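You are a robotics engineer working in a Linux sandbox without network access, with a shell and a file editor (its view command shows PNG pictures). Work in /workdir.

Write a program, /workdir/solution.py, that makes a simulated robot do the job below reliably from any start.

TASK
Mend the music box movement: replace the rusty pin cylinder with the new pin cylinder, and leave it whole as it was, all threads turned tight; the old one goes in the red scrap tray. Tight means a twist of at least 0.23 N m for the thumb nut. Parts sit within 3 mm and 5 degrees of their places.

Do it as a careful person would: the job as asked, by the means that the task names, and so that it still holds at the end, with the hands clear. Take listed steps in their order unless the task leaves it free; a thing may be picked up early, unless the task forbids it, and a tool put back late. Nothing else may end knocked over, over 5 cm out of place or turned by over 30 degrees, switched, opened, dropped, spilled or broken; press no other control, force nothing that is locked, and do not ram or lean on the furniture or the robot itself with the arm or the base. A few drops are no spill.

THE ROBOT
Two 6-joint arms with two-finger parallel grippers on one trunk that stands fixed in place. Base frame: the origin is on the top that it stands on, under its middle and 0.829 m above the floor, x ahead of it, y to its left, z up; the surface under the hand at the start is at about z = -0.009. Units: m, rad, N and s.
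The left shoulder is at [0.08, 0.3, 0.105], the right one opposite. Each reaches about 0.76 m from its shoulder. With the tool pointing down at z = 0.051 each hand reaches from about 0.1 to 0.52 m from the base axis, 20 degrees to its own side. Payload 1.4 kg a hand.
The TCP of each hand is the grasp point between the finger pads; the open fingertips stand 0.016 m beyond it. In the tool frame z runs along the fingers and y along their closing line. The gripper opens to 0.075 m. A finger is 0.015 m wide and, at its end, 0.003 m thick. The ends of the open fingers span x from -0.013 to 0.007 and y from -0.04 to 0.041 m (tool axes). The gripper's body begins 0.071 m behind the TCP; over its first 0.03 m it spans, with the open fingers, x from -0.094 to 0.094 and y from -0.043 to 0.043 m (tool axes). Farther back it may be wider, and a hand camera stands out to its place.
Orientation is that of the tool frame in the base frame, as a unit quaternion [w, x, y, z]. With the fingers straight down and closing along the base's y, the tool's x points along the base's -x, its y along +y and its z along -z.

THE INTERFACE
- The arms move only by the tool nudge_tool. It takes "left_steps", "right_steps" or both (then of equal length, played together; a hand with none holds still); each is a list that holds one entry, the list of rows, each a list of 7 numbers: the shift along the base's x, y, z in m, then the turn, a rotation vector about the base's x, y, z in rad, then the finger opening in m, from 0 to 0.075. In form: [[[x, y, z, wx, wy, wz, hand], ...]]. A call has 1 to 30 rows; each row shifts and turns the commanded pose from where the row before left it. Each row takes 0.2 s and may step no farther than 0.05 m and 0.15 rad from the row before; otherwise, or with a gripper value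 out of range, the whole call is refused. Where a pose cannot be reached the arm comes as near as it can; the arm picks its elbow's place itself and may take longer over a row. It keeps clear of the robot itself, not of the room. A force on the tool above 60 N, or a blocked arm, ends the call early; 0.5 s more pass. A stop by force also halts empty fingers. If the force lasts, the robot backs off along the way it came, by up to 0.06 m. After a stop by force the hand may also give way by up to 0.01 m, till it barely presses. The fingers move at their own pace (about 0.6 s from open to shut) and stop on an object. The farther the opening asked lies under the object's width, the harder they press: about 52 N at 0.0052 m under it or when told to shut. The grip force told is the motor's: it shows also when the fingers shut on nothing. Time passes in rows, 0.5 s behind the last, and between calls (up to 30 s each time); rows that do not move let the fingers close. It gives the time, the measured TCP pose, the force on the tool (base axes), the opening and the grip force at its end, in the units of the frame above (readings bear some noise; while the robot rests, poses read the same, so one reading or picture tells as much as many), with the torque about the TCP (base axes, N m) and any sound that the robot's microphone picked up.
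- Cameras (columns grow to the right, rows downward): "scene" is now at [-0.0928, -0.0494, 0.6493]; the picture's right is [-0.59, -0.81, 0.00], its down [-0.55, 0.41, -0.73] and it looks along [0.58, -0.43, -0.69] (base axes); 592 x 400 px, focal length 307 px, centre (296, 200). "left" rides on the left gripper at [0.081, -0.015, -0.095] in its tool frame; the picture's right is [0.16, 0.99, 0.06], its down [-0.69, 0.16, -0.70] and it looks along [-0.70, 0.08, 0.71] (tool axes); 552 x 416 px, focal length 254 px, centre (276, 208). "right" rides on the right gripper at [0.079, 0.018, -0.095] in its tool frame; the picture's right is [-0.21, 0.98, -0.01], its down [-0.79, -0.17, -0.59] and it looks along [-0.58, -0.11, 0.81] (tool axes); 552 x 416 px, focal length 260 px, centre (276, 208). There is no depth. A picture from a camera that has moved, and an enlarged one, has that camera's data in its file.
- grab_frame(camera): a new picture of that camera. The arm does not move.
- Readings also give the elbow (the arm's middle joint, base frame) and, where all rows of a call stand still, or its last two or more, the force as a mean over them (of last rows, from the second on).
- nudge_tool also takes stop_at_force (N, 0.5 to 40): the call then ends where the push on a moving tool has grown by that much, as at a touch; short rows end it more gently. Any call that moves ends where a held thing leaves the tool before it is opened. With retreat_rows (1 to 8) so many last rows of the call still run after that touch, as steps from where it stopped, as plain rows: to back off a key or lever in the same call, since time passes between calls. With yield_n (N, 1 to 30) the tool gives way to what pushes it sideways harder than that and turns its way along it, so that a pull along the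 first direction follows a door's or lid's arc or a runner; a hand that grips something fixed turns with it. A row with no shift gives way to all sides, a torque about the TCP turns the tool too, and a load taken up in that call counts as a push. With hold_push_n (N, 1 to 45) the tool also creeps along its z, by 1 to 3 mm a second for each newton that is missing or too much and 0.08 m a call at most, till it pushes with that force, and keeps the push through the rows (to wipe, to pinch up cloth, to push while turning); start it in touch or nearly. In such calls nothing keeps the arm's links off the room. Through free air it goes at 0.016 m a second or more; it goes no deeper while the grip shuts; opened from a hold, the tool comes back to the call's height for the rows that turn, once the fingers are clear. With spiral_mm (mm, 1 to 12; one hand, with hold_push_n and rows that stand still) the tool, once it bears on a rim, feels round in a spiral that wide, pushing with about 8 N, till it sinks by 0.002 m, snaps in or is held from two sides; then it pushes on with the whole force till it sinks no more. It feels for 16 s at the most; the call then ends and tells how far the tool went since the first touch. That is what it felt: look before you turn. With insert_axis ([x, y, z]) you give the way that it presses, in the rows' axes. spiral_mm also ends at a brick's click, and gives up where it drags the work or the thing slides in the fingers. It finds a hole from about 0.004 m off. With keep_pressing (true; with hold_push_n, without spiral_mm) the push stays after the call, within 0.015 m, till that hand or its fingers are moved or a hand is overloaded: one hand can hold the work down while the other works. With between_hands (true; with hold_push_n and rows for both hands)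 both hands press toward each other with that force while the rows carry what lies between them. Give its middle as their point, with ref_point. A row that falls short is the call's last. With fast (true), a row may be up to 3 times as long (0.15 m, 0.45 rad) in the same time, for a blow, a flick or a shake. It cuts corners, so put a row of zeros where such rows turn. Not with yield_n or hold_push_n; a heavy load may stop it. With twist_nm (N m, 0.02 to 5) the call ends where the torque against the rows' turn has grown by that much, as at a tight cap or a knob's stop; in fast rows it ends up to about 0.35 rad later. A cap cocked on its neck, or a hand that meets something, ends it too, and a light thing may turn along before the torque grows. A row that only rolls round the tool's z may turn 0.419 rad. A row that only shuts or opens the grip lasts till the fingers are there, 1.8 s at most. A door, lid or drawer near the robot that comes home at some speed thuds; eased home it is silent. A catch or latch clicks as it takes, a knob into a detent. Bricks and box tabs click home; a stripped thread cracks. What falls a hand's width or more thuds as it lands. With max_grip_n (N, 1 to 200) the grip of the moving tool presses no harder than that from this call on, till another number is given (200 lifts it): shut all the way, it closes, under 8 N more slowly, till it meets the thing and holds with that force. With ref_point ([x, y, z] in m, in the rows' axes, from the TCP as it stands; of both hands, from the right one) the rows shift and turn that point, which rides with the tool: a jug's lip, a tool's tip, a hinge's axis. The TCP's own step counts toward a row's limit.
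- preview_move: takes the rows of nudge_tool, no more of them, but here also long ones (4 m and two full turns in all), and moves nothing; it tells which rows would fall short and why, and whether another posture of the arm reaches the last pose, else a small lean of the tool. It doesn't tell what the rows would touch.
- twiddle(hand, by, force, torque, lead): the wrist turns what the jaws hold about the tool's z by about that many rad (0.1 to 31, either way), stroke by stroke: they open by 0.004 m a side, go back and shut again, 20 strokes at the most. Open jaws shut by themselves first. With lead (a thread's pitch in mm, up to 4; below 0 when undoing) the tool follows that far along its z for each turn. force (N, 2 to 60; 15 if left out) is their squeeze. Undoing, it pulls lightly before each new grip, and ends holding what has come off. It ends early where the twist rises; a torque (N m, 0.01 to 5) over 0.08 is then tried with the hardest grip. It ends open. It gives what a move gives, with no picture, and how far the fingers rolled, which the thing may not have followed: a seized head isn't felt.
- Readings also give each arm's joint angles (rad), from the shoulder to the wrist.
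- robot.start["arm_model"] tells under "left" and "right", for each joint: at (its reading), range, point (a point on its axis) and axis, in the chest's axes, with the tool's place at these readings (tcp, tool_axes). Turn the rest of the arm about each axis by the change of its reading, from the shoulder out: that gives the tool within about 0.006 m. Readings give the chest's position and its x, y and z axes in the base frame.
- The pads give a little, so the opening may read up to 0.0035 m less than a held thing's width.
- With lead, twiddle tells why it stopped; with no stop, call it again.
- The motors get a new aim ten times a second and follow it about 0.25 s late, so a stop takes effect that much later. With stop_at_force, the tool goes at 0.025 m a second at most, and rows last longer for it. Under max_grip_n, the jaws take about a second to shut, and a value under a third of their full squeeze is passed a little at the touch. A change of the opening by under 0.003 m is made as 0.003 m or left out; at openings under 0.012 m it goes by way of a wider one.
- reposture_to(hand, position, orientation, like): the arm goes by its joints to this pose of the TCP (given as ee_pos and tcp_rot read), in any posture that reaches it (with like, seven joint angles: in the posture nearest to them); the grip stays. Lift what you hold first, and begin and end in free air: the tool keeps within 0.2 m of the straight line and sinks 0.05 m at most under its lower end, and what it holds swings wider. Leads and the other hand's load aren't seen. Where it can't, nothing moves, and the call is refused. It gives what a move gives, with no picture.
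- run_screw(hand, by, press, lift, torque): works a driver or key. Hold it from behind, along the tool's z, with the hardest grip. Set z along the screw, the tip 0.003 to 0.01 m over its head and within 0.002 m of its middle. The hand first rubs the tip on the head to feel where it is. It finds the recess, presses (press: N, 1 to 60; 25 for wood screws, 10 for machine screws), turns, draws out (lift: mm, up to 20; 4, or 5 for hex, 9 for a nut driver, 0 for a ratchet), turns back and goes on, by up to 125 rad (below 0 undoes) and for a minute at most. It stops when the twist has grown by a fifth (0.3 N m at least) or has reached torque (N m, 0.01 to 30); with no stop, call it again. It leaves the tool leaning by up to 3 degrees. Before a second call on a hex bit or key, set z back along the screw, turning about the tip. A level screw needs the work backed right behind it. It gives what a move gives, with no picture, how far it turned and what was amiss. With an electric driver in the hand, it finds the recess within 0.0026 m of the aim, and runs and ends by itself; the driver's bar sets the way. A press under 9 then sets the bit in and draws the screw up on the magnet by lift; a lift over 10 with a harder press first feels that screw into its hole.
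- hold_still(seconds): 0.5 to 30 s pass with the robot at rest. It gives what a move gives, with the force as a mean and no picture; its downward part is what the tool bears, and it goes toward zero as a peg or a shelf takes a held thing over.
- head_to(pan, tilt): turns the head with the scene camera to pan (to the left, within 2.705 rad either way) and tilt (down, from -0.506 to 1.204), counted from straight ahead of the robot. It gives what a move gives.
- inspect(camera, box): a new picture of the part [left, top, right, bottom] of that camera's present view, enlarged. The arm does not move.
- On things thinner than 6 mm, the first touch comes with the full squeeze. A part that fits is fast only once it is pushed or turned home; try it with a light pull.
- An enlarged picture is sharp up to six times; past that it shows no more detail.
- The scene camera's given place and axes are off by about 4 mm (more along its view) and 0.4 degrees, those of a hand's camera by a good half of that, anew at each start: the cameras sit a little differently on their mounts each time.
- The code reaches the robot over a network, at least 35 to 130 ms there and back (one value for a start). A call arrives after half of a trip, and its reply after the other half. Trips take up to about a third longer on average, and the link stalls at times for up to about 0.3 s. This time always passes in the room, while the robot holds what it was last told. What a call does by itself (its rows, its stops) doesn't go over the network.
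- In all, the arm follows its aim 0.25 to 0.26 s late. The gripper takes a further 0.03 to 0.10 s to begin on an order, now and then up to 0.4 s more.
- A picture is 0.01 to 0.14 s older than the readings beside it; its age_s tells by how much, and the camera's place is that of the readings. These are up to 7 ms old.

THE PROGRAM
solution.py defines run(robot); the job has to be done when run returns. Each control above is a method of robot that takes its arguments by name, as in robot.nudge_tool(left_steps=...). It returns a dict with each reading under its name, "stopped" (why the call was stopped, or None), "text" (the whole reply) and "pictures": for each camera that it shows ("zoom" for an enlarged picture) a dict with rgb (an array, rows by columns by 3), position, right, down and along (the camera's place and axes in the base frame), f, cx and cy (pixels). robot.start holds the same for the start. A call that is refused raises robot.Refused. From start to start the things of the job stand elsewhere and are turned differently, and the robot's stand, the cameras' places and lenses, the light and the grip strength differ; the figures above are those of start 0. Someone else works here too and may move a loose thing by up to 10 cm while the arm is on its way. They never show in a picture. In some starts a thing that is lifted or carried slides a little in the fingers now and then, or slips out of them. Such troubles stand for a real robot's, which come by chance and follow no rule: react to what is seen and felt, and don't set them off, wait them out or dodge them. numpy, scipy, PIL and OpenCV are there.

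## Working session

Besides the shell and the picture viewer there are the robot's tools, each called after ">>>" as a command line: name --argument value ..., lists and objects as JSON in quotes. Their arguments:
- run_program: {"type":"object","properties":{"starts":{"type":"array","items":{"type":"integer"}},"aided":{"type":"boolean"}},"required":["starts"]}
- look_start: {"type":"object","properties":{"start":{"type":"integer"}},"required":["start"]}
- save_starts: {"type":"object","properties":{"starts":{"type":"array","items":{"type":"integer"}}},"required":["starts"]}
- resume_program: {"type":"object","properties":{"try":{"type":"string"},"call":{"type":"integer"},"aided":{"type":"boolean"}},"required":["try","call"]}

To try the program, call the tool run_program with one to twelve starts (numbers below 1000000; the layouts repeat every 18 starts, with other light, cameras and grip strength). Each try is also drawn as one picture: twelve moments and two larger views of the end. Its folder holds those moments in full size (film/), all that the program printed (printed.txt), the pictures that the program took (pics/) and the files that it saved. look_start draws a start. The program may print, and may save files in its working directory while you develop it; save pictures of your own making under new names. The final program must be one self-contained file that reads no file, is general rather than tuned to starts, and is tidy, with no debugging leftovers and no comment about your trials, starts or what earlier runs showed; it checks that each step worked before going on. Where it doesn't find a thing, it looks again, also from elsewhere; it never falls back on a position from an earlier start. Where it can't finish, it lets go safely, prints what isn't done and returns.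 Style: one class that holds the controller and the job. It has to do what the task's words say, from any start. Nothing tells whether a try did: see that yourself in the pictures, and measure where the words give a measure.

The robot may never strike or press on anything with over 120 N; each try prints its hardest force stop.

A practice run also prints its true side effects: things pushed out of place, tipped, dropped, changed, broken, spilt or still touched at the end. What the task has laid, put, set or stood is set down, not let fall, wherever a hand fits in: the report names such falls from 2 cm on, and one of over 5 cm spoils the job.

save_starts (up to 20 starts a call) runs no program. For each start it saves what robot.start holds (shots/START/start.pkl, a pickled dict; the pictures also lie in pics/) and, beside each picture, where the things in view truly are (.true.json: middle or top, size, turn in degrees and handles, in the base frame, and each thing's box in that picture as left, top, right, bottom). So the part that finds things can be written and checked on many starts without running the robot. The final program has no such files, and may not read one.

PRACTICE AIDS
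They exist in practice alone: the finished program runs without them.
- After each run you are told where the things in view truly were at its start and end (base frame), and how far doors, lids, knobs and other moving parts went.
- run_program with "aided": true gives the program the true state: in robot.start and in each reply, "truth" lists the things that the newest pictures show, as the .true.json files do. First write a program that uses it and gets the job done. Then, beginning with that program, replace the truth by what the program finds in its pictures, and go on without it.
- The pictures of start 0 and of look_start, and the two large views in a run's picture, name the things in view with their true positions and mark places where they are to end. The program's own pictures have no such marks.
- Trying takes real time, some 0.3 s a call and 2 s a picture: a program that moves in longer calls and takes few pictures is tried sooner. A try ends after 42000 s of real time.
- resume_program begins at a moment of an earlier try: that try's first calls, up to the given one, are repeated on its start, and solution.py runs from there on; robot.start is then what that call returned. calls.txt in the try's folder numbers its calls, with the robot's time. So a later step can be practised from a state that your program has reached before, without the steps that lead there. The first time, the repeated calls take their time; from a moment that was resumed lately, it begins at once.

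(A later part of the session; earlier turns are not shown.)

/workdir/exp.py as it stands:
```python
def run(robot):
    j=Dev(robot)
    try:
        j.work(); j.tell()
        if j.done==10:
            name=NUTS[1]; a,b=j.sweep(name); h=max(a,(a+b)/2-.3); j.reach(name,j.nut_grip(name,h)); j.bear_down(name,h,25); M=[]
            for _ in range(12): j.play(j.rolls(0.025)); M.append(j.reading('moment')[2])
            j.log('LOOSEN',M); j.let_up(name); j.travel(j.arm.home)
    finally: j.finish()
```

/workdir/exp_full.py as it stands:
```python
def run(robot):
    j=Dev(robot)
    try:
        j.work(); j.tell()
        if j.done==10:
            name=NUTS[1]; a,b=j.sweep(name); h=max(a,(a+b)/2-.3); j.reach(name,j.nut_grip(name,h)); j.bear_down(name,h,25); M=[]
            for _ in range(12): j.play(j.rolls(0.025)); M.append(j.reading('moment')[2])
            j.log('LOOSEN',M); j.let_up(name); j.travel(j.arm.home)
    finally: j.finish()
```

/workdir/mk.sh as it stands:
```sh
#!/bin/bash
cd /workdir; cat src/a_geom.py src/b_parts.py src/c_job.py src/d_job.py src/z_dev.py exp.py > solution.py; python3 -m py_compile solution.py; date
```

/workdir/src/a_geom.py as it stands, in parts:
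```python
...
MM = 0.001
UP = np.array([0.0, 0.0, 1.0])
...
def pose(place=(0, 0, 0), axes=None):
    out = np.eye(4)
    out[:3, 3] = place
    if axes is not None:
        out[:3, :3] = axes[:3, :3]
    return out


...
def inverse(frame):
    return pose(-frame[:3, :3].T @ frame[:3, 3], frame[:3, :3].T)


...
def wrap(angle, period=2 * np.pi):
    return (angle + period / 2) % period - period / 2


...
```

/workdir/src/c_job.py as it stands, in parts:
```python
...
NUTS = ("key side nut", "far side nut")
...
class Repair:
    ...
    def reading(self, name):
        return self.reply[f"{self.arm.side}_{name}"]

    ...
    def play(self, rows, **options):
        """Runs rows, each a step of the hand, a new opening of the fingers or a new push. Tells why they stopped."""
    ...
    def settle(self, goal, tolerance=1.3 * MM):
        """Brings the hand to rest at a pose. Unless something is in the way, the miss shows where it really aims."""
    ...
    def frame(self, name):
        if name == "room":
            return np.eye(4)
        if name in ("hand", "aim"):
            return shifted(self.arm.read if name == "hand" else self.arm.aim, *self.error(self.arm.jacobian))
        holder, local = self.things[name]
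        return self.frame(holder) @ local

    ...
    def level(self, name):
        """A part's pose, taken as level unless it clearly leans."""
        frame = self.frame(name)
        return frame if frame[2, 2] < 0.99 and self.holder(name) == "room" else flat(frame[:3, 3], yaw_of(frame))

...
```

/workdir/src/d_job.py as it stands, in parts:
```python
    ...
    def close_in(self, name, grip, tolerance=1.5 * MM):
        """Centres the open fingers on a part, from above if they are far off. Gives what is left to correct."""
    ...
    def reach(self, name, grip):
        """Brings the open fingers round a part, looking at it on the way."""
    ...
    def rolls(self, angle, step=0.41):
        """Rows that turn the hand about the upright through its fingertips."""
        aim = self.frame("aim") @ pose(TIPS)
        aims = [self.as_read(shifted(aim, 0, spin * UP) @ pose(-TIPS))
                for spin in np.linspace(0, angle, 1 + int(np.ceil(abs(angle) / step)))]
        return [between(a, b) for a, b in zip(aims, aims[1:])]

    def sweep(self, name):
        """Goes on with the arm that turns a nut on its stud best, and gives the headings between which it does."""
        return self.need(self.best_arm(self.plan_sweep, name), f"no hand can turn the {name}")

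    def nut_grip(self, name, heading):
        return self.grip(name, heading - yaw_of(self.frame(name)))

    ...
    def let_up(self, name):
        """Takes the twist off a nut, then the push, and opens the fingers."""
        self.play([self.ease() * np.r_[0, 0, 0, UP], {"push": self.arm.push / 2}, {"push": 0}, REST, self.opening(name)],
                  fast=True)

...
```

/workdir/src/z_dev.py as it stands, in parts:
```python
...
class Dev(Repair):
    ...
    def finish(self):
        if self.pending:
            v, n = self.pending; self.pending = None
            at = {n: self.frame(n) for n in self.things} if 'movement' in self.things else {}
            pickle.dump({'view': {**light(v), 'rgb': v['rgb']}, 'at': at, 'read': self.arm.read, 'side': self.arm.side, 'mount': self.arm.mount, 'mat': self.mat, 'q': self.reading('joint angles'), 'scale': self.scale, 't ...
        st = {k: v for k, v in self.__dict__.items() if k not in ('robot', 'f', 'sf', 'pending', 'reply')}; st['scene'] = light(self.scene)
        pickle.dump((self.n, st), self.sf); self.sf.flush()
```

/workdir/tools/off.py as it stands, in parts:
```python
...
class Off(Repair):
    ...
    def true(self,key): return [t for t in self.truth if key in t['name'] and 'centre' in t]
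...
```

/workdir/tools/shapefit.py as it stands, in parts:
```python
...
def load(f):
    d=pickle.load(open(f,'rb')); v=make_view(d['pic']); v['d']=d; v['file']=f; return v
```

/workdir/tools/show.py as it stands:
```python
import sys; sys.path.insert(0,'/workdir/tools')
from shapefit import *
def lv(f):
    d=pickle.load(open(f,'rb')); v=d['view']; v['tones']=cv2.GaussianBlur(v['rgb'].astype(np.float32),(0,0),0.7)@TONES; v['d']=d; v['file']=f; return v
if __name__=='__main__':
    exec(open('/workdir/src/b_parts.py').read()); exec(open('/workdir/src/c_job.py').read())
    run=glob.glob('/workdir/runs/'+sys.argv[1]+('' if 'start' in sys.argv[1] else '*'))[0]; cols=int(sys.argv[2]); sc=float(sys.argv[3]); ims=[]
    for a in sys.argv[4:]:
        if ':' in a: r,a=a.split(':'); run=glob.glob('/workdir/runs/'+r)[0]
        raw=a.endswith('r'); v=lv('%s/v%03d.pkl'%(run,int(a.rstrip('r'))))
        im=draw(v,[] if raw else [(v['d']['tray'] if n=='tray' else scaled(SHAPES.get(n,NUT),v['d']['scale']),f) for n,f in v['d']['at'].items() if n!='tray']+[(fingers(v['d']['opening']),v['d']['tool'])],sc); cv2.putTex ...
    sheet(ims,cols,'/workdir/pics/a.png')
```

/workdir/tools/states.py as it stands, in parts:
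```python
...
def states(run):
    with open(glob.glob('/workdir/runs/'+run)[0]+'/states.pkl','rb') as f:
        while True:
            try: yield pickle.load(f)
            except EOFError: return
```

>>> resume_program --try "037_start59" --call 519

```text
start 59: the program ran to its end; ended at 894 s after 8 calls; force stops 0; side effects: music keeper is still touched; music nut1 is still touched; picture: runs/038_start59/film.png
truly, at the start (base frame, m): new pin cylinder middle [0.366, -0.299, 0.025], turned -92.0 degrees; bearing keeper middle [0.388, -0.102, 0.06], turned -89.0 degrees; thumb nut middle [0.378, -0.038, 0.062], turned -40.0 degrees; thumb nut middle [0.38, -0.166, 0.06], turned -89.0 degrees; rusty pin cylinder middle [0.379, -0.102, 0.046], turned -89.0 degrees; red scrap tray top [0.269, -0.292, 0.006], turned -92.0 degrees; hair dryer switch middle [0.381, 0.335, 0.042], turned to -0.0 degrees (shut 0.0, open 50.0); hair dryer middle [0.362, 0.303, 0.03], turned -92.0 degrees; hot roller middle [0.39, 0.392, 0.024], turned 88.0 degrees; roller heater lid middle [0.55, 0.28, 0.096], turned to -0.0 degrees (shut 0.0, open 95.0); roller heater switch middle [0.478, 0.208, 0.022], turned to -0.0 degrees (shut 0.0, open 50.0); red scrap tray middle [0.269, -0.292, 0.01], turned -92.0 degrees; nail lamp button middle [0.552, -0.21, 0.103], slid to -0.0 (shut 0.0, open 0.003); curling wand cord middle [0.54, -0.381, 0.043]; repair board middle [0.323, -0.176, 0.012], turned -92.0 degrees; roller heater middle [0.551, 0.28, 0.029], turned -92.0 degrees
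truly, at the end (base frame, m): new pin cylinder middle [0.377, -0.103, 0.045], turned -90.0 degrees; bearing keeper middle [0.385, -0.104, 0.059], turned -91.0 degrees; thumb nut middle [0.377, -0.039, 0.06], turned -154.0 degrees; thumb nut middle [0.376, -0.168, 0.06], turned -171.0 degrees; rusty pin cylinder middle [0.273, -0.296, 0.019], turned -93.0 degrees; red scrap tray top [0.269, -0.293, 0.006], turned -92.0 degrees; music box movement middle [0.371, -0.103, 0.034], turned -90.0 degrees; repair board middle [0.322, -0.176, 0.012], turned -92.0 degrees; hair dryer switch middle [0.381, 0.335, 0.042], turned to -0.0 degrees (shut 0.0, open 50.0); hair dryer middle [0.362, 0.303, 0.03], turned -92.0 degrees; hot roller middle [0.39, 0.392, 0.024], turned 88.0 degrees; roller heater lid middle [0.55, 0.28, 0.096], turned to -0.0 degrees (shut 0.0, open 95.0); roller heater switch middle [0.478, 0.208, 0.022], turned to -0.0 degrees (shut 0.0, open 50.0); red scrap tray middle [0.269, -0.293, 0.01], turned -92.0 degrees; nail lamp button middle [0.552, -0.21, 0.103], slid to -0.0 (shut 0.0, open 0.003); roller heater middle [0.551, 0.28, 0.029], turned -92.0 degrees
truly, parts that move: hair dryer switch turns from 0 (shut) to 50 (open) degrees: -0 at the start, -0 to -0 on the way, -0 at the end; roller heater lid turns from 0 (shut) to 95 (open) degrees: -0 at the start, -0 to -0 on the way, -0 at the end; roller heater switch turns from 0 (shut) to 50 (open) degrees: -0 at the start, -0 to -0 on the way, -0 at the end; nail lamp button slides from 0 (shut) to 3 (open) mm: -0 at the start, -0 to -0 on the way, -0 at the end; wax heat dial turns from 0 (shut) to 140 (open) degrees: 0 at the start, 0 to 0 on the way, 0 at the end; cleaner start button slides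 from 0 (shut) to 3 (open) mm: -0 at the start, -0 to -0 on the way, -0 at the end
[[0.3734, -0.1646, 0.0724], [-1.4, -1.1, 22.3], [0.11, -0.21, -0.05], 0.0225, 53.1] -0.667
[[0.3738, -0.1661, 0.0718], [0.2, -1.1, 22.1], [0.03, -0.06, 0.21], 0.0225, 53.1] -0.644
[[0.3737, -0.1663, 0.0712], [0.9, 0.3, 21.8], [-0.08, -0.04, 0.29], 0.0228, 53.3] -0.595
[[0.3739, -0.1664, 0.0701], [0.2, -0.5, 20.8], [-0.15, -0.13, 0.38], 0.0228, 53.0] -0.543
[[0.3737, -0.1664, 0.0692], [0.5, -1.1, 20.4], [-0.11, -0.12, 0.31], 0.023, 53.3] -0.485
[[0.3737, -0.1665, 0.0681], [0.0, -0.3, 21.9], [-0.19, -0.21, 0.21], 0.0232, 52.9] -0.412
[[0.3736, -0.1665, 0.0679], [1.2, 0.7, 22.9], [-0.31, -0.28, 0.23], 0.0232, 52.8] -0.353
[[0.3731, -0.1667, 0.0672], [1.4, 2.0, 22.8], [-0.52, -0.4, 0.19], 0.0232, 52.5] -0.29
[[0.3725, -0.1667, 0.0668], [2.0, 2.1, 23.1], [-0.45, -0.37, 0.24], 0.0232, 52.8] -0.232
```

```bash
cd /workdir && cp exp_full.py exp.py && ./mk.sh
```

```text
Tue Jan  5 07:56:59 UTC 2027
```

>>> run_program --starts '[59]' --aided true

```text
start 59: the program ran to its end; ended at 913 s after 537 calls; force stops 0; side effects: none; picture: runs/039_start59/film.png
truly, at the start (base frame, m): new pin cylinder middle [0.366, -0.299, 0.025], turned -92.0 degrees; bearing keeper middle [0.388, -0.102, 0.06], turned -89.0 degrees; thumb nut middle [0.378, -0.038, 0.062], turned -40.0 degrees; thumb nut middle [0.38, -0.166, 0.06], turned -89.0 degrees; rusty pin cylinder middle [0.379, -0.102, 0.046], turned -89.0 degrees; red scrap tray top [0.269, -0.292, 0.006], turned -92.0 degrees; hair dryer switch middle [0.381, 0.335, 0.042], turned to -0.0 degrees (shut 0.0, open 50.0); hair dryer middle [0.362, 0.303, 0.03], turned -92.0 degrees; hot roller middle [0.39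, 0.392, 0.024], turned 88.0 degrees; roller heater lid middle [0.55, 0.28, 0.096], turned to -0.0 degrees (shut 0.0, open 95.0); roller heater switch middle [0.478, 0.208, 0.022], turned to -0.0 degrees (shut 0.0, open 50.0); red scrap tray middle [0.269, -0.292, 0.01], turned -92.0 degrees; nail lamp button middle [0.552, -0.21, 0.103], slid to -0.0 (shut 0.0, open 0.003); curling wand cord middle [0.54, -0.381, 0.043]; repair board middle [0.323, -0.176, 0.012], turned -92.0 degrees; roller heater middle [0.551, 0.28, 0.029], turned -92.0 degrees
truly, at the end (base frame, m): new pin cylinder middle [0.377, -0.104, 0.046], turned -90.0 degrees; bearing keeper middle [0.386, -0.103, 0.059], turned -90.0 degrees; thumb nut middle [0.377, -0.04, 0.06], turned -129.0 degrees; thumb nut middle [0.376, -0.168, 0.06], turned 166.0 degrees; rusty pin cylinder middle [0.273, -0.298, 0.019], turned -93.0 degrees; red scrap tray top [0.268, -0.293, 0.006], turned -92.0 degrees; hair dryer switch middle [0.381, 0.335, 0.042], turned to -0.0 degrees (shut 0.0, open 50.0); hair dryer middle [0.362, 0.303, 0.03], turned -92.0 degrees; hot roller middle [0.39, 0.392, 0.024], turned 88.0 degrees; red scrap tray middle [0.268, -0.293, 0.01], turned -92.0 degrees; roller heater lid middle [0.55, 0.28, 0.096], turned to -0.0 degrees (shut 0.0, open 95.0); roller heater switch middle [0.478, 0.208, 0.022], turned to -0.0 degrees (shut 0.0, open 50.0); repair board middle [0.322, -0.177, 0.012], turned -92.0 degrees; roller heater middle [0.551, 0.28, 0.029], turned -92.0 degrees; curling wand switch middle [0.272, -0.454, 0.039], turned to -0.0 degrees (shut 0.0, open 50.0); cleaner start button middle [0.468, 0.479, 0.019], slid to -0.0 (shut 0.0, open 0.003)
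truly, parts that move: hair dryer switch turns from 0 (shut) to 50 (open) degrees: -0 at the start, -0 to -0 on the way, -0 at the end; roller heater lid turns from 0 (shut) to 95 (open) degrees: -0 at the start, -0 to -0 on the way, -0 at the end; roller heater switch turns from 0 (shut) to 50 (open) degrees: -0 at the start, -0 to -0 on the way, -0 at the end; nail lamp button slides from 0 (shut) to 3 (open) mm: -0 at the start, -0 to -0 on the way, -0 at the end; wax heat dial turns from 0 (shut) to 140 (open) degrees: 0 at the start, 0 to 0 on the way, 0 at the end; cleaner start button slides from 0 (shut) to 3 (open) mm: -0 at the start, -0 to -0 on the way, -0 at the end; curling wand switch turns from 0 (shut) to 50 (open) degrees: -0 at the start, -0 to -0 on the way, -0 at the end
The new cylinder is in, the keeper is on, both nuts are tight and the rusty cylinder is in the tray.
```

```bash
cd /workdir && ./lg 039_start59 | grep -nE "TWISTS|LOOSEN|=====" | cut -c1-150; ./lg 039_start59 | grep -E "g=200|max_g=200" | cut -c1-60; for r in runs/03[0-5]_start*; do echo $r $(grep -h TWISTS $r/log.txt | sed 's/TWISTS \[0.0, 0.0, /[/; s/0\././g; s/,//g' | cut -c1-40 | tr '\n' ' '); done
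```

```text
14:===== 0 take_off key side nut after call 13
101:===== 1 take_off far side nut after call 88
200:===== 2 take_off keeper after call 170
228:===== 3 scrap rusty cylinder after call 189
254:===== 4 put_in new cylinder after call 209
288:===== 5 put_in keeper after call 232
321:===== 6 screw_on far side nut after call 254
407:TWISTS [0.0 0.0 0.1 0.2 0.22 0.26 0.34 0.34] 0.045
421:TWISTS [0.0 0.0 0.08 0.12 0.2 0.2 0.2 0.24] 0.045
437:TWISTS [0.0 0.0 0.36 0.26 0.24 0.15 0.12 0.18] 0.045
451:TWISTS [0.0 0.0 0.08 0.24 0.2 0.16 0.24 0.23] 0.045
465:TWISTS [0.0 0.0 0.16 0.12 0.06 0.1 0.24 0.28] 0.045
479:TWISTS [0.0 0.0 0.32 0.24 0.16 0.06 0.14 0.24] 0.045
482:===== 7 screw_on key side nut after call 388
570:TWISTS [0.0 0.0 0.2 0.22 0.24 0.08 0.14 0.14] 0.065
586:TWISTS [0.0 0.0 0.02 0.12 0.18 0.28 0.11 0.14] 0.065
600:TWISTS [0.0 0.0 0.08 0.04 0.11 0.14 0.2 0.24] 0.065
614:TWISTS [0.0 0.0 0.2 0.24 0.16 0.2 0.22 0.26] 0.065
628:TWISTS [0.0 0.0 0.11 0.26 0.36 0.22 0.24 0.26] 0.065
631:===== 8 check_on rusty cylinder after call 511
636:===== 9 look_over movement after call 514
670:LOOSEN [-0.1 -0.1 -0.08 -0.07 -0.13 -0.17 -0.15 -0.15 -0.23 -0.28 -0.23 -0.23]
 #19 max_g=200 r=[-25.6 -22.8 -61.3] [-8.1 9.7 0.1] n4 op0 -
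 #97 max_g=200 r=[-15.6 -28.9 -77.4] [-11.6 7.7 0.1] n4 op0 
 #319 max_g=200 r=[-22.1 -3.2 -71.3] [-4.4 11 -0.1] n4 op0 -
 #331 max_g=200 r=[-22.3 -3.3 -71.3] [-4.4 11 -0.1] n4 op0 -
 #344 max_g=200 r=[-22.4 -3 -71.5] [-4.4 11.1 -0.1] n4 op0 -
 #356 max_g=200 r=[-22.3 -3.1 -71.2] [-4.4 11 -0.1] n4 op0 -
 #368 max_g=200 r=[-22.1 -3.1 -71] [-4.4 10.9 -0.1] n4 op0 -
 #380 max_g=200 r=[-22 -2.9 -71] [-4.4 11 -0.1] n4 op0 -> t6
 #454 max_g=200 r=[-23.5 2.3 -54.3] [-0.5 10.4 -0.1] n4 op0 
 #467 max_g=200 r=[-23.9 2.6 -54.5] [-0.4 10.5 -0.1] n4 op0 
 #479 max_g=200 r=[-23.8 2.7 -54.3] [-0.3 10.5 -0.1] n4 op0 
 #491 max_g=200 r=[-23.7 2.7 -54] [-0.3 10.4 -0.1] n4 op0 ->
 #503 max_g=200 r=[-23.8 2.6 -54.1] [-0.4 10.5 -0.1] n4 op0 
 #523 max_g=200 r=[-9.4 -12.6 -66.1] [-7.4 7 -0.2] n4 op0 ->
runs/030_start38
runs/030_start39 TWISTS [.0 .12 .18 .22 .25 .2 .28 .34 .3 TWISTS [.0 .19 .24 .31 .35 .35 .37 .24 .
runs/030_start40 TWISTS [.0 .18 .28 .32 .4 .4 .43 .48] .0 TWISTS [.0 .24 .33 .25 .29 .33 .35 .38 .
runs/030_start41 TWISTS [.0 .18 .23 .25 .32 .41 .48] .08 TWISTS [.0 .19 .24 .29 .31 .36 .4 .5] .0
runs/030_start42 TWISTS [.0 .11 .18 .12 .12 .22 .3 .34 .4 TWISTS [.0 .12 .13 .24 .32 .3 .34 .36 .3
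runs/030_start43 TWISTS [.0 .23 .29 .26 .38 .38 .42 .48] TWISTS [.0 .18 .28 .28 .38 .44 .52] .075
runs/030_start44 TWISTS [.0 .17 .24 .38 .36 .4 .46 .48] . TWISTS [.0 .16 .24 .34 .38 .39 .46 .53]
runs/030_start45 TWISTS [.0 .26 .31 .37 .37 .46 .5] .06 TWISTS [.0 .24 .3 .34 .42 .46] .055
runs/030_start46 TWISTS [.0 .24 .23 .31 .26 .33 .41 .46 . TWISTS [.0 .18 .26 .32 .34 .42 .46] .065
runs/030_start48
runs/030_start50 TWISTS [.0 .23 .29 .37 .37 .45 .54] .060 TWISTS [.0 .18 .27 .32 .38 .46 .57] .075
runs/030_start52
runs/031_start54
runs/032_start38
runs/032_start44 [.12 .3 .3 .36 .36 .4 .51] .075000000000 [.34 .34 .46 .46] .07500000000000001 [.24 .26 .29 .3 .46 .5] .084999999999999 [.24 .46 .5] .08499999999999999
runs/032_start52 [.16 .18 .11 .12 .12 .16 .23 .18] .055 [.06 .2 .2 .2 .28 .29 .14 .32] .055 [.24 .3 .29 .24 .34 .4 .34 .42] .055 [.2 .29 .26 .34 .3 .34 .32 .32] .055
runs/033_start52
runs/034_start52
runs/035_start52 [.11 .2 .16 .27 .33 .35] .09 [.33 .43 .45] .09 [.44 .49] .09 [.24 .29 .23 .35 .4 .43] .07 [.42 .42 .45 .62] .07 [.36 .59] .07
```

```bash
cd /workdir && ./lgs 039_start59 310 343 150
```

```text
 #310 g40 r=[-16.1 -3.5 -37.5] [-2.2 6.6 0] n2 op0 -> [377.1 -36.3 75.7] [0.9 -1.1 148.7] F [-2 -2 10] Mz 0.0 op 23.0 36 
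 #311 tw r=[9.8 -8.2 -1.5] [-13.9 -14.2 -222.6] n27 op0 -> [380 -34.4 73.2] [-0.3 -1.2 -69.2] F [-4 -1 -1] Mz -0.12 op 22.8 34  27 TWIST; RESET 
 #312 r=[0 0 2] [0 0 0] n2 op38 -> [379.2 -35.4 74.6] [-0.6 -1 -68.9] F [-3 -1 -1] Mz -0.05 op 37.7 0 
 #313 r=[-3.4 -1.7 0.9] [-2.9 -0.1 134.9] n19 op38 -> [377.7 -36.7 72.2] [0.8 -1.8 66.6] F [2 3 2] Mz -0.02 op 37.7 0 
#314 movement [-0.3 1.1 0.2] [-0.1 0 0.1] S0.68 hand [56.8 -21.4 68.2]
far side [0.1 0.2 -0.5] S0.82 hand [-3 1.7 4.4]
#315 far side [-0.1 -0.2 0.3] S0.78 hand [-2.7 1.7 4.1]
 #316 r=[-0.3 0.7 0.3] [-0.5 -0.2 17.2] n13 op38 -> [376.5 -35.5 73.3] [1 -1.6 83.9] F [2 2 1] Mz -0.01 op 37.7 0 
 #317 r=[-0.1 0 1.8] [-0.1 0 -0.5] n12 op38 -> [377.1 -35.3 76] [0.9 -2 83.3] F [2 3 1] Mz -0.02 op 37.7 0 
#318 far side [0.2 -0.1 -0.4] S0.77 hand [-1.2 0.6 7.9]
 #319 g200 r=[-22.1 -3.2 -71.3] [-4.4 11 -0.1] n4 op0 -> [376 -34.8 71.9] [0.4 -0.8 83.4] F [0 -1 21] Mz -0.07 op 22.5 53 
 #320 r=[0.9 -0.2 0.4] [-0.8 -0.5 -3.9] n1 op0 -> [376 -34.9 71.1] [-0.2 -0.6 81.4] F [-1 -2 22] Mz 0.14 op 22.5 52 
 #321 r=[0.9 -0.2 0.4] [-0.8 -0.6 -3.9] n1 op0 -> [375.8 -34.9 70.5] [-0.9 -0.4 78.2] F [2 1 22] Mz 0.24 op 22.5 52 
 #322 r=[0.9 -0.3 0.3] [-0.8 -0.6 -3.9] n1 op0 -> [376.1 -34.4 70.1] [-1 -0.8 74.6] F [0 1 23] Mz 0.26 op 22.5 52 
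 #323 r=[0.9 -0.3 0.3] [-0.8 -0.6 -3.9] n1 op0 -> [376.2 -34.4 69.9] [-1.1 -0.6 70.8] F [-1 -1 21] Mz 0.31 op 22.5 52 
 #324 r=[0.9 -0.4 0.3] [-0.8 -0.6 -3.9] n1 op0 -> [376.2 -34.3 69.4] [-1.1 -0.7 67.2] F [0 0 22] Mz 0.39 op 22.8 53 
 #325 r=[0.9 -0.5 0.2] [-0.8 -0.6 -3.9] n1 op0 -> [376 -34.4 68.7] [-1 -1 62.9] F [1 1 22] Mz 0.38 op 23.0 53 
 #326 r=[16.2 5.8 69.1] [6.1 -8.9 3.9] n5 op38 -> [376.9 -34.6 72.6] [-0.4 -1.6 63.3] F [4 4 2] Mz 0.0 op 37.7 0 
TWISTS [0.0 0.0 0.1 0.2 0.22 0.26 0.34 0.34] 0.045
#327 movement [0.3 -0.6 0.4] [0.1 -0.2 -0.3] S0.68 hand [56.4 -26.3 70]
#328 far side [0 0 0] S0.77 hand [-0.6 -0.3 4.8]
 #329 r=[0.5 -1.7 0.8] [-0.6 -0.3 20] n13 op38 -> [377.4 -36.3 74.1] [0.7 -1.7 83.3] F [1 0 0] Mz -0.03 op 37.7 0 
#330 far side [-0.5 0.2 -0.3] S0.75 hand [-1.7 0.4 6]
 #331 g200 r=[-22.3 -3.3 -71.3] [-4.4 11 -0.1] n4 op0 -> [375.3 -34.4 69.5] [0.2 -0.4 83.5] F [0 0 22] Mz -0.05 op 23.0 53 
 #332 r=[0.9 -0.2 0.4] [-0.8 -0.5 -3.9] n1 op0 -> [375.9 -35.2 68.5] [-0.3 -0.4 80.8] F [-3 -2 22] Mz 0.12 op 23.0 53 
 #333 r=[0.9 -0.3 0.4] [-0.8 -0.6 -3.9] n1 op0 -> [375.9 -35.1 67.9] [-0.6 -0.9 77.7] F [0 -2 21] Mz 0.17 op 23.0 53 
 #334 r=[0.9 -0.3 0.3] [-0.8 -0.6 -3.9] n1 op0 -> [375.9 -35 67.8] [-0.9 -0.9 74.5] F [0 -1 22] Mz 0.25 op 22.8 52 
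 #335 r=[0.9 -0.4 0.3] [-0.8 -0.6 -3.9] n1 op0 -> [376 -35 67.7] [-0.9 -0.8 70] F [0 0 21] Mz 0.24 op 22.8 53 
 #336 r=[0.9 -0.4 0.2] [-0.8 -0.6 -3.9] n1 op0 -> [376 -35 67.8] [-0.8 -0.8 66.1] F [0 0 21] Mz 0.25 op 22.8 53 
 #337 r=[0.9 -0.5 0.2] [-0.8 -0.6 -3.9] n1 op0 -> [376.2 -34.8 67.8] [-0.9 -0.7 61.8] F [2 2 23] Mz 0.28 op 22.8 53 
 #338 r=[16.5 6 69] [5.9 -9.1 2.9] n5 op38 -> [375.5 -36.8 73.8] [0.4 -2.3 61.9] F [4 5 2] Mz -0.02 op 38.6 0 
TWISTS [0.0 0.0 0.08 0.12 0.2 0.2 0.2 0.24] 0.045
#339 movement [0.6 -0.5 0.1] [-0.1 0 -0.1] S0.70 hand [54.6 -27.9 70.2]
#340 far side [-0.1 -0.1 0.4] S0.77 hand [-2.9 -0.8 6]
 #341 r=[0.1 -1 2] [-0.8 -0.4 21] n13 op38 -> [375.6 -38.2 77.8] [0.5 -1.8 83] F [-1 -1 -1] Mz -0.01 op 38.6 0 
 #342 r=[0.9 0.9 -0.7] [0.1 0 0] n12 op38 -> [377.4 -35.6 76.7] [0.8 -2.2 83.1] F [4 4 1] Mz 0.04 op 38.6 0 
#343 far side [-1.1 0.6 -0.4] S0.77 hand [-1.5 1.2 8.3]
```

```bash
cd /workdir && python3 tools/show.py 039_start59 2 1 318 328 >/dev/null 2>&1; python3 - <<'E'
import pickle,numpy as np
f=open('/workdir/runs/039_start59/states.pkl','rb')
last=None
try:
    while True:
        n,st=pickle.load(f)
        if 300<n<540:
            T=st['truth']
            nuts=sorted([t for t in T if t['name']=='thumb nut' and 'centre' in t],key=lambda t:t['centre'][1])
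            k=[t for t in T if t['name']=='bearing keeper'][0]
            s=[(round(t['centre'][1],2),round(t['yaw']-k['yaw'],1)) for t in nuts]
            if s!=last: print(n,s,end='; ')
            last=s
except EOFError: pass
E
```

```text
301 [(-0.11, 265.0), (-0.04, -56.0)]; 303 [(-0.11, 265.0), (-0.04, 83.0)]; 304 [(-0.11, 265.0), (-0.04, 82.0)]; 307 [(-0.11, 265.0), (-0.04, 216.0)]; 311 [(-0.11, 265.0), (-0.04, 8.0)]; 321 [(-0.11, 265.0), (-0.04, 5.0)]; 322 [(-0.11, 265.0), (-0.04, 4.0)]; 323 [(-0.11, 265.0), (-0.04, 1.0)]; 324 [(-0.11, 265.0), (-0.04, -1.0)]; 325 [(-0.11, 265.0), (-0.04, -3.0)]; 334 [(-0.11, 265.0), (-0.04, -5.0)]; 335 [(-0.11, 265.0), (-0.04, -9.0)]; 336 [(-0.11, 265.0), (-0.04, -12.0)]; 337 [(-0.11, 265.0), (-0.04, -16.0)]; 338 [(-0.11, 265.0), (-0.04, -15.0)]; 344 [(-0.11, 265.0), (-0.04, -16.0)]; 348 [(-0.11, 265.0), (-0.04, -17.0)]; 349 [(-0.11, 266.0), (-0.04, -19.0)]; 350 [(-0.11, 266.0), (-0.04, -23.0)]; 351 [(-0.11, 265.0), (-0.04, -24.0)]; 356 [(-0.11, 266.0), (-0.04, -23.0)]; 359 [(-0.11, 266.0), (-0.04, -25.0)]; 360 [(-0.11, 266.0), (-0.04, -29.0)]; 361 [(-0.11, 266.0), (-0.04, -33.0)]; 362 [(-0.11, 266.0), (-0.04, -37.0)]; 373 [(-0.11, 266.0), (-0.04, -38.0)]; 374 [(-0.11, 266.0), (-0.04, -42.0)]; 386 [(-0.11, 266.0), (-0.04, -43.0)]; 397 [(-0.16, -4.0), (-0.04, -43.0)]; 400 [(-0.17, -4.0), (-0.04, -43.0)]; 404 [(-0.17, -3.0), (-0.04, -43.0)]; 407 [(-0.17, 136.0), (-0.04, -43.0)]; 414 [(-0.17, -85.0), (-0.04, -43.0)]; 415 [(-0.17, -86.0), (-0.04, -43.0)]; 418 [(-0.17, 50.0), (-0.04, -43.0)]; 422 [(-0.17, 189.0), (-0.04, -43.0)]; 426 [(-0.17, -35.0), (-0.04, -43.0)]; 430 [(-0.17, 105.0), (-0.04, -43.0)]; 431 [(-0.17, 103.0), (-0.04, -43.0)]; 434 [(-0.17, 240.0), (-0.04, -43.0)]; 438 [(-0.17, 17.0), (-0.04, -43.0)]; 439 [(-0.17, 16.0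), (-0.04, -43.0)]; 442 [(-0.17, 155.0), (-0.04, -43.0)]; 446 [(-0.17, -59.0), (-0.04, -43.0)]; 455 [(-0.17, -60.0), (-0.04, -43.0)]; 456 [(-0.17, -63.0), (-0.04, -43.0)]; 457 [(-0.17, -64.0), (-0.04, -43.0)]; 458 [(-0.17, -65.0), (-0.04, -43.0)]; 459 [(-0.17, -69.0), (-0.04, -43.0)]; 460 [(-0.17, -73.0), (-0.04, -43.0)]; 472 [(-0.17, -78.0), (-0.04, -43.0)]; 473 [(-0.17, -82.0), (-0.04, -43.0)]; 483 [(-0.17, -83.0), (-0.04, -43.0)]; 484 [(-0.17, -86.0), (-0.04, -43.0)]; 485 [(-0.17, -90.0), (-0.04, -43.0)]; 494 [(-0.17, 270.0), (-0.04, -43.0)]; 495 [(-0.17, 268.0), (-0.04, -43.0)]; 496 [(-0.17, 266.0), (-0.04, -43.0)]; 497 [(-0.17, 264.0), (-0.04, -43.0)]; 505 [(-0.17, 263.0), (-0.04, -43.0)]; 508 [(-0.17, 260.0), (-0.04, -43.0)]; 509 [(-0.17, 256.0), (-0.04, -43.0)]; 533 [(-0.17, 256.0), (-0.04, -42.0)]; 534 [(-0.17, 256.0), (-0.04, -40.0)]; 535 [(-0.17, 256.0), (-0.04, -39.0)]; 
```

```bash
cd /workdir && grep -il "crack" runs/*/log.txt | head; cat > exp.py <<'E'
def probe(j,name,h,push,up,step,n):
    j.reach(name,j.nut_grip(name,h)); g=pose(up*UP)@j.nut_grip(name,h)
    j.settle(j.level(name)@g,.0007); j.close_in(name,g,0.8*MM); d=(inverse(j.frame('hand'))@j.frame(name))[2,3]; z0=j.arm.read[2,3]
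    j.play([0, *({"push": push * third / 3} for third in (1, 2, 3))], max_grip_n=200)
    out=[]
    for k in range(n+1):
        if k: j.play(j.rolls(step))
        t=j.true('thumb nut')[NUTS.index(name)]; ky=j.true('bearing keeper')[0]['yaw']
        out.append('%.1f/%d/%.2f/%d/%d'%(16-d*1000+(z0-j.arm.read[2,3])*1000,j.reading('ft_force')[2],j.reading('moment')[2],wrap(t['yaw']-ky,360),ky))
    j.let_up(name); print('push',push,'up',up,'step',step,'(depth/Fz/Mz/nut/mov)',*out)
def run(robot):
    j=Dev(robot,resume=('039_start59',388))
    try:
        name=NUTS[1]; a,b=j.sweep(name); h=min(b,(a+b)/2+.8)
        probe(j,name,h,12,.002,-.035,7)
        probe(j,name,h,20,.003,-.035,7)
        probe(j,name,h,26,-.002,-.035,7)
        probe(j,name,h,15,.002,.035,8)
    finally: j.finish()
E
./mk.sh
```

```text
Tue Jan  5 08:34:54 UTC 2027
```

>>> resume_program --try "039_start59" --call 388 --aided true

```text
start 59: the program ran to its end; ended at 787 s after 79 calls; force stops 0; side effects: the hand isn't clear of music nut0; picture: runs/040_start59/film.png
truly, at the start (base frame, m): new pin cylinder middle [0.366, -0.299, 0.025], turned -92.0 degrees; bearing keeper middle [0.388, -0.102, 0.06], turned -89.0 degrees; thumb nut middle [0.378, -0.038, 0.062], turned -40.0 degrees; thumb nut middle [0.38, -0.166, 0.06], turned -89.0 degrees; rusty pin cylinder middle [0.379, -0.102, 0.046], turned -89.0 degrees; red scrap tray top [0.269, -0.292, 0.006], turned -92.0 degrees; hair dryer switch middle [0.381, 0.335, 0.042], turned to -0.0 degrees (shut 0.0, open 50.0); hair dryer middle [0.362, 0.303, 0.03], turned -92.0 degrees; hot roller middle [0.39, 0.392, 0.024], turned 88.0 degrees; roller heater lid middle [0.55, 0.28, 0.096], turned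 to -0.0 degrees (shut 0.0, open 95.0); roller heater switch middle [0.478, 0.208, 0.022], turned to -0.0 degrees (shut 0.0, open 50.0); red scrap tray middle [0.269, -0.292, 0.01], turned -92.0 degrees; nail lamp button middle [0.552, -0.21, 0.103], slid to -0.0 (shut 0.0, open 0.003); curling wand cord middle [0.54, -0.381, 0.043]; repair board middle [0.323, -0.176, 0.012], turned -92.0 degrees; roller heater middle [0.551, 0.28, 0.029], turned -92.0 degrees
truly, at the end (base frame, m): new pin cylinder middle [0.378, -0.103, 0.046], turned -90.0 degrees; bearing keeper middle [0.388, -0.102, 0.059], turned -90.0 degrees; thumb nut middle [0.378, -0.039, 0.06], turned -135.0 degrees; thumb nut middle [0.255, -0.108, 0.008], turned 176.0 degrees; music box movement middle [0.373, -0.103, 0.034], turned -90.0 degrees; hair dryer switch middle [0.381, 0.335, 0.042], turned to -0.0 degrees (shut 0.0, open 50.0); hair dryer middle [0.362, 0.303, 0.03], turned -92.0 degrees; hot roller middle [0.39, 0.392, 0.024], turned 88.0 degrees; roller heater lid middle [0.55, 0.28, 0.096], turned to -0.0 degrees (shut 0.0, open 95.0); roller heater switch middle [0.478, 0.208, 0.022], turned to -0.0 degrees (shut 0.0, open 50.0); repair board middle [0.322, -0.177, 0.012], turned -92.0 degrees; wax warmer middle [0.532, 0.056, 0.032], turned -92.0 degrees; roller heater middle [0.551, 0.28, 0.029], turned -92.0 degrees; nail lamp middle [0.534, -0.154, 0.047], turned -92.0 degrees; cleaner start button middle [0.468, 0.479, 0.019], slid to -0.0 (shut 0.0, open 0.003); hair dryer cord middle [0.605, 0.424, 0.05]
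truly, parts that move: hair dryer switch turns from 0 (shut) to 50 (open) degrees: -0 at the start, -0 to -0 on the way, -0 at the end; roller heater lid turns from 0 (shut) to 95 (open) degrees: -0 at the start, -0 to -0 on the way, -0 at the end; roller heater switch turns from 0 (shut) to 50 (open) degrees: -0 at the start, -0 to -0 on the way, -0 at the end; nail lamp button slides from 0 (shut) to 3 (open) mm: -0 at the start, -0 to -0 on the way, -0 at the end; wax heat dial turns from 0 (shut) to 140 (open) degrees: 0 at the start, 0 to 0 on the way, 0 at the end; cleaner start button slides from 0 (shut) to 3 (open) mm: -0 at the start, -0 to -0 on the way, -0 at the end
push 12 up 0.002 step -0.035 (depth/Fz/Mz/nut/mov) 6.7/10/0.08/-43/-90 7.0/8/0.31/-43/-90 6.9/8/0.44/-43/-90 7.0/10/0.43/-43/-90 7.2/7/0.47/-44/-90 7.5/8/0.39/-44/-90 7.8/9/0.37/-44/-90 7.9/8/0.32/-44/-90
push 20 up 0.003 step -0.035 (depth/Fz/Mz/nut/mov) 7.9/15/0.09/-44/-90 7.9/17/0.28/-44/-90 8.2/16/0.40/-44/-90 8.4/16/0.40/-44/-90 8.5/18/0.47/-44/-90 9.0/15/0.39/-45/-90 9.5/15/0.32/-45/-90 9.7/17/0.27/-45/-90
push 26 up -0.002 step -0.035 (depth/Fz/Mz/nut/mov) 13.7/22/0.11/-45/-90 14.0/22/0.27/-45/-90 14.7/21/0.33/-45/-90 15.1/21/0.40/-45/-90 16.1/21/0.33/-45/-90 16.5/22/0.27/-46/-90 16.7/20/0.29/-48/-90 16.7/22/0.27/-49/-90
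push 15 up 0.002 step 0.035 (depth/Fz/Mz/nut/mov) 9.0/15/0.04/-49/-90 9.1/13/-0.18/-49/-90 9.1/16/-0.34/-49/-90 9.2/11/-0.44/-49/-90 9.1/14/-0.53/-48/-90 9.2/14/-0.47/-47/-90 9.6/12/-0.54/-47/-90 9.6/14/-0.43/-46/-90 9.7/14/-0.47/-46/-90
```

```bash
cd /workdir && cat > exp.py <<'E'
def probe(j,name,h,plan):
    j.reach(name,j.nut_grip(name,h)); g=pose(.002*UP)@j.nut_grip(name,h)
    j.settle(j.level(name)@g,.0007); j.close_in(name,g,0.8*MM); d=(inverse(j.frame('hand'))@j.frame(name))[2,3]; z0=j.arm.read[2,3]
    j.play([0], max_grip_n=200)
    for push,step,n in plan:
        j.play([{"push":(push+j.arm.push)/2},{"push":push}]); out=[]
        for k in range(n):
            j.play(j.rolls(step))
            t=j.true('thumb nut')[NUTS.index(name)]; ky=j.true('bearing keeper')[0]['yaw']
            out.append('%.2f/%d'%(j.reading('moment')[2],wrap(t['yaw']-ky,360)))
        print('push',push,'F',j.reading('ft_force')[2],'depth %.1f'%(16-d*1000+(z0-j.arm.read[2,3])*1000),'mov',ky,*out)
    j.let_up(name)
def run(robot):
    j=Dev(robot,resume=('039_start59',388))
    try:
        name=NUTS[1]; a,b=j.sweep(name); h=(a+b)/2
        probe(j,name,h,[(12,.05,8)])
        probe(j,name,h,[(2,-.035,5),(2,.035,6)])
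        probe(j,name,h,[(22,-.035,5),(22,.035,6)])
        probe(j,name,h,[(2,-.035,5),(2,.035,6)])
        probe(j,name,h,[(10,.05,14)])
    finally: j.finish()
E
./mk.sh; ./lg 035_start52 | grep -E "op0 .* 5[0-9] *$" | sed -E 's/.*-> t[0-9]+ \[[^ ]+ [^ ]+ ([0-9.]+)\].*Mz ([-0-9.]+).*/\1:\2/' | tr '\n' ' '
```

```text
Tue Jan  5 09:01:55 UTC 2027
71.1:-0.01 69.9:0.2 70.4:0.29 70.3:0.25 70.2:0.36 70.2:0.42 69.9:0.44 70.6:0.05 69.3:0.42 70.5:0.52 70.2:0.54 70.1:0.12 69.6:0.53 69.7:0.58 73.2:0.08 72.8:0.31 73:0.36 73:0.3 73:0.42 72.9:0.47 72.9:0.5 71.7:0.14 71.6:0.49 71.5:0.49 71.5:0.52 71.4:0.69 73.1:0.1 72.8:0.43 72.8:0.66 
```

>>> resume_program --try "039_start59" --call 388 --aided true

```text
start 59: the program ran to its end; ended at 829 s after 120 calls; force stops 0; side effects: the hand isn't clear of music nut0; picture: runs/041_start59/film.png
truly, at the start (base frame, m): new pin cylinder middle [0.366, -0.299, 0.025], turned -92.0 degrees; bearing keeper middle [0.388, -0.102, 0.06], turned -89.0 degrees; thumb nut middle [0.378, -0.038, 0.062], turned -40.0 degrees; thumb nut middle [0.38, -0.166, 0.06], turned -89.0 degrees; rusty pin cylinder middle [0.379, -0.102, 0.046], turned -89.0 degrees; red scrap tray top [0.269, -0.292, 0.006], turned -92.0 degrees; hair dryer switch middle [0.381, 0.335, 0.042], turned to -0.0 degrees (shut 0.0, open 50.0); hair dryer middle [0.362, 0.303, 0.03], turned -92.0 degrees; hot roller middle [0.39, 0.392, 0.024], turned 88.0 degrees; roller heater lid middle [0.55, 0.28, 0.096], turned to -0.0 degrees (shut 0.0, open 95.0); roller heater switch middle [0.478, 0.208, 0.022], turned to -0.0 degrees (shut 0.0, open 50.0); red scrap tray middle [0.269, -0.292, 0.01], turned -92.0 degrees; nail lamp button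 middle [0.552, -0.21, 0.103], slid to -0.0 (shut 0.0, open 0.003); curling wand cord middle [0.54, -0.381, 0.043]; repair board middle [0.323, -0.176, 0.012], turned -92.0 degrees; roller heater middle [0.551, 0.28, 0.029], turned -92.0 degrees
truly, at the end (base frame, m): new pin cylinder middle [0.378, -0.103, 0.046], turned -89.0 degrees; bearing keeper middle [0.388, -0.102, 0.059], turned -89.0 degrees; thumb nut middle [0.377, -0.039, 0.06], turned -122.0 degrees; thumb nut middle [0.255, -0.108, 0.008], turned 176.0 degrees; music box movement middle [0.372, -0.103, 0.034], turned -89.0 degrees; hair dryer switch middle [0.381, 0.335, 0.042], turned to -0.0 degrees (shut 0.0, open 50.0); hair dryer middle [0.362, 0.303, 0.03], turned -92.0 degrees; wax heat dial middle [0.444, 0.059, 0.034], turned to 0.0 degrees (shut 0.0, open 140.0); hot roller middle [0.39, 0.392, 0.024], turned 88.0 degrees; roller heater lid middle [0.55, 0.28, 0.096], turned to -0.0 degrees (shut 0.0, open 95.0); roller heater switch middle [0.478, 0.208, 0.022], turned to -0.0 degrees (shut 0.0, open 50.0); repair board middle [0.322, -0.177, 0.012], turned -92.0 degrees; wax warmer middle [0.532, 0.056, 0.032], turned -92.0 degrees; roller heater middle [0.551, 0.28, 0.029], turned -92.0 degrees; nail lamp middle [0.534, -0.154, 0.047], turned -92.0 degrees; cleaner start button middle [0.468, 0.479, 0.019], slid to -0.0 (shut 0.0, open 0.003)
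truly, parts that move: hair dryer switch turns from 0 (shut) to 50 (open) degrees: -0 at the start, -0 to -0 on the way, -0 at the end; roller heater lid turns from 0 (shut) to 95 (open) degrees: -0 at the start, -0 to -0 on the way, -0 at the end; roller heater switch turns from 0 (shut) to 50 (open) degrees: -0 at the start, -0 to -0 on the way, -0 at the end; nail lamp button slides from 0 (shut) to 3 (open) mm: -0 at the start, -0 to -0 on the way, -0 at the end; wax heat dial turns from 0 (shut) to 140 (open) degrees: 0 at the start, 0 to 0 on the way, 0 at the end; cleaner start button slides from 0 (shut) to 3 (open) mm: -0 at the start, -0 to -0 on the way, -0 at the end
push 12 F 12.6 depth 9.9 mov -90.0 -0.21/-43 -0.39/-42 -0.40/-42 -0.37/-41 -0.29/-41 -0.26/-41 -0.17/-41 -0.14/-40
push 2 F 1.6 depth 6.8 mov -90.0 0.12/-41 0.20/-41 0.23/-41 0.37/-40 0.39/-41
push 2 F -0.4 depth 6.9 mov -89.0 0.09/-41 -0.10/-41 -0.16/-41 -0.32/-40 -0.42/-40 -0.41/-40
push 22 F 16.4 depth 11.3 mov -89.0 0.12/-40 0.21/-40 0.31/-40 0.35/-40 0.41/-40
push 22 F 17.4 depth 11.9 mov -89.0 0.10/-40 -0.15/-40 -0.20/-40 -0.26/-40 -0.23/-39 -0.29/-39
push 2 F 6.3 depth 6.5 mov -89.0 0.17/-39 0.22/-39 0.30/-39 0.39/-39 0.49/-39
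push 2 F 1.8 depth 6.2 mov -89.0 0.18/-40 0.02/-40 -0.19/-40 -0.28/-39 -0.37/-39 -0.43/-39
push 10 F 8.5 depth 9.9 mov -89.0 -0.17/-38 -0.41/-38 -0.49/-37 -0.50/-37 -0.43/-36 -0.33/-36 -0.31/-35 -0.29/-35 -0.22/-35 -0.15/-35 -0.25/-34 -0.32/-34 -0.44/-34 -0.43/-33
```

```bash
cd /workdir && python3 - <<'E'
t=open('exp.py').read()
t=t[:t.index('def run')]+'''def run(robot):
    j=Dev(robot,resume=('039_start59',315))
    try:
        name=NUTS[1]; a,b=j.sweep(name); h=(a+b)/2
        probe(j,name,h,[(22,-.05,6)])
        probe(j,name,h,[(2,-.035,6),(2,.035,7)])
        probe(j,name,h,[(22,-.035,6),(22,.035,7)])
        probe(j,name,h,[(2,-.035,6),(2,.035,7)])
        probe(j,name,h,[(10,-.05,14)])
    finally: j.finish()
'''
open('exp.py','w').write(t)
E
./mk.sh
```

```text
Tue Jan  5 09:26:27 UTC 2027
```

>>> resume_program --try "039_start59" --call 315 --aided true

```text
start 59: the program ran to its end; ended at 761 s after 127 calls; force stops 0; side effects: the hand isn't clear of music nut0; picture: runs/042_start59/film.png
truly, at the start (base frame, m): new pin cylinder middle [0.366, -0.299, 0.025], turned -92.0 degrees; bearing keeper middle [0.388, -0.102, 0.06], turned -89.0 degrees; thumb nut middle [0.378, -0.038, 0.062], turned -40.0 degrees; thumb nut middle [0.38, -0.166, 0.06], turned -89.0 degrees; rusty pin cylinder middle [0.379, -0.102, 0.046], turned -89.0 degrees; red scrap tray top [0.269, -0.292, 0.006], turned -92.0 degrees; hair dryer switch middle [0.381, 0.335, 0.042], turned to -0.0 degrees (shut 0.0, open 50.0); hair dryer middle [0.362, 0.303, 0.03], turned -92.0 degrees; hot roller middle [0.39, 0.392, 0.024], turned 88.0 degrees; roller heater lid middle [0.55, 0.28, 0.096], turned to -0.0 degrees (shut 0.0, open 95.0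); roller heater switch middle [0.478, 0.208, 0.022], turned to -0.0 degrees (shut 0.0, open 50.0); red scrap tray middle [0.269, -0.292, 0.01], turned -92.0 degrees; nail lamp button middle [0.552, -0.21, 0.103], slid to -0.0 (shut 0.0, open 0.003); curling wand cord middle [0.54, -0.381, 0.043]; repair board middle [0.323, -0.176, 0.012], turned -92.0 degrees; roller heater middle [0.551, 0.28, 0.029], turned -92.0 degrees
truly, at the end (base frame, m): new pin cylinder middle [0.378, -0.103, 0.046], turned -90.0 degrees; bearing keeper middle [0.388, -0.102, 0.06], turned -89.0 degrees; thumb nut middle [0.378, -0.038, 0.06], turned -104.0 degrees; thumb nut middle [0.255, -0.107, 0.008], turned 176.0 degrees; rusty pin cylinder middle [0.274, -0.297, 0.019], turned -93.0 degrees; music box movement middle [0.373, -0.103, 0.034], turned -90.0 degrees; hair dryer switch middle [0.381, 0.335, 0.042], turned to -0.0 degrees (shut 0.0, open 50.0); hair dryer middle [0.362, 0.303, 0.03], turned -92.0 degrees; wax heat dial middle [0.444, 0.059, 0.034], turned to 0.0 degrees (shut 0.0, open 140.0); hot roller middle [0.39, 0.392, 0.024], turned 88.0 degrees; roller heater lid middle [0.55, 0.28, 0.096], turned to -0.0 degrees (shut 0.0, open 95.0); roller heater switch middle [0.478, 0.208, 0.022], turned to -0.0 degrees (shut 0.0, open 50.0); repair board middle [0.322, -0.176, 0.012], turned -92.0 degrees; wax warmer middle [0.532, 0.056, 0.032], turned -92.0 degrees; roller heater middle [0.551, 0.28, 0.029], turned -92.0 degrees; nail lamp middle [0.534, -0.154, 0.047], turned -92.0 degrees
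truly, parts that move: hair dryer switch turns from 0 (shut) to 50 (open) degrees: -0 at the start, -0 to -0 on the way, -0 at the end; roller heater lid turns from 0 (shut) to 95 (open) degrees: -0 at the start, -0 to -0 on the way, -0 at the end; roller heater switch turns from 0 (shut) to 50 (open) degrees: -0 at the start, -0 to -0 on the way, -0 at the end; nail lamp button slides from 0 (shut) to 3 (open) mm: -0 at the start, -0 to -0 on the way, -0 at the end; wax heat dial turns from 0 (shut) to 140 (open) degrees: 0 at the start, 0 to 0 on the way, 0 at the end; cleaner start button slides from 0 (shut) to 3 (open) mm: -0 at the start, -0 to -0 on the way, -0 at the end
push 22 F 18.7 depth 13.1 mov -89.0 0.19/7 0.20/7 0.17/6 0.15/6 0.07/6 0.20/6
push 2 F 3.1 depth 7.4 mov -89.0 0.20/6 0.27/4 0.20/3 0.30/1 0.32/-1 0.28/-2
push 2 F 1.1 depth 7.6 mov -89.0 0.07/-3 -0.09/-3 -0.26/-3 -0.23/-2 -0.19/-2 -0.12/-2 -0.16/-2
push 22 F 18.2 depth 10.0 mov -89.0 0.22/-2 0.36/-3 0.39/-4 0.46/-6 0.41/-6 0.38/-7
push 22 F 18.3 depth 11.2 mov -89.0 0.08/-7 -0.08/-7 -0.02/-7 -0.10/-7 -0.13/-7 -0.22/-7 -0.28/-7
push 2 F 4.2 depth 8.7 mov -89.0 0.22/-6 0.35/-7 0.44/-7 0.40/-7 0.47/-8 0.46/-10
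push 2 F -0.6 depth 8.7 mov -89.0 0.18/-10 -0.02/-10 -0.13/-10 -0.20/-10 -0.21/-10 -0.39/-9 -0.39/-8
push 10 F 11.3 depth 9.1 mov -89.0 0.18/-8 0.31/-8 0.52/-9 0.45/-10 0.57/-12 0.51/-13 0.51/-13 0.43/-14 0.37/-14 0.24/-14 0.23/-14 0.13/-14 0.19/-14 0.34/-15
```

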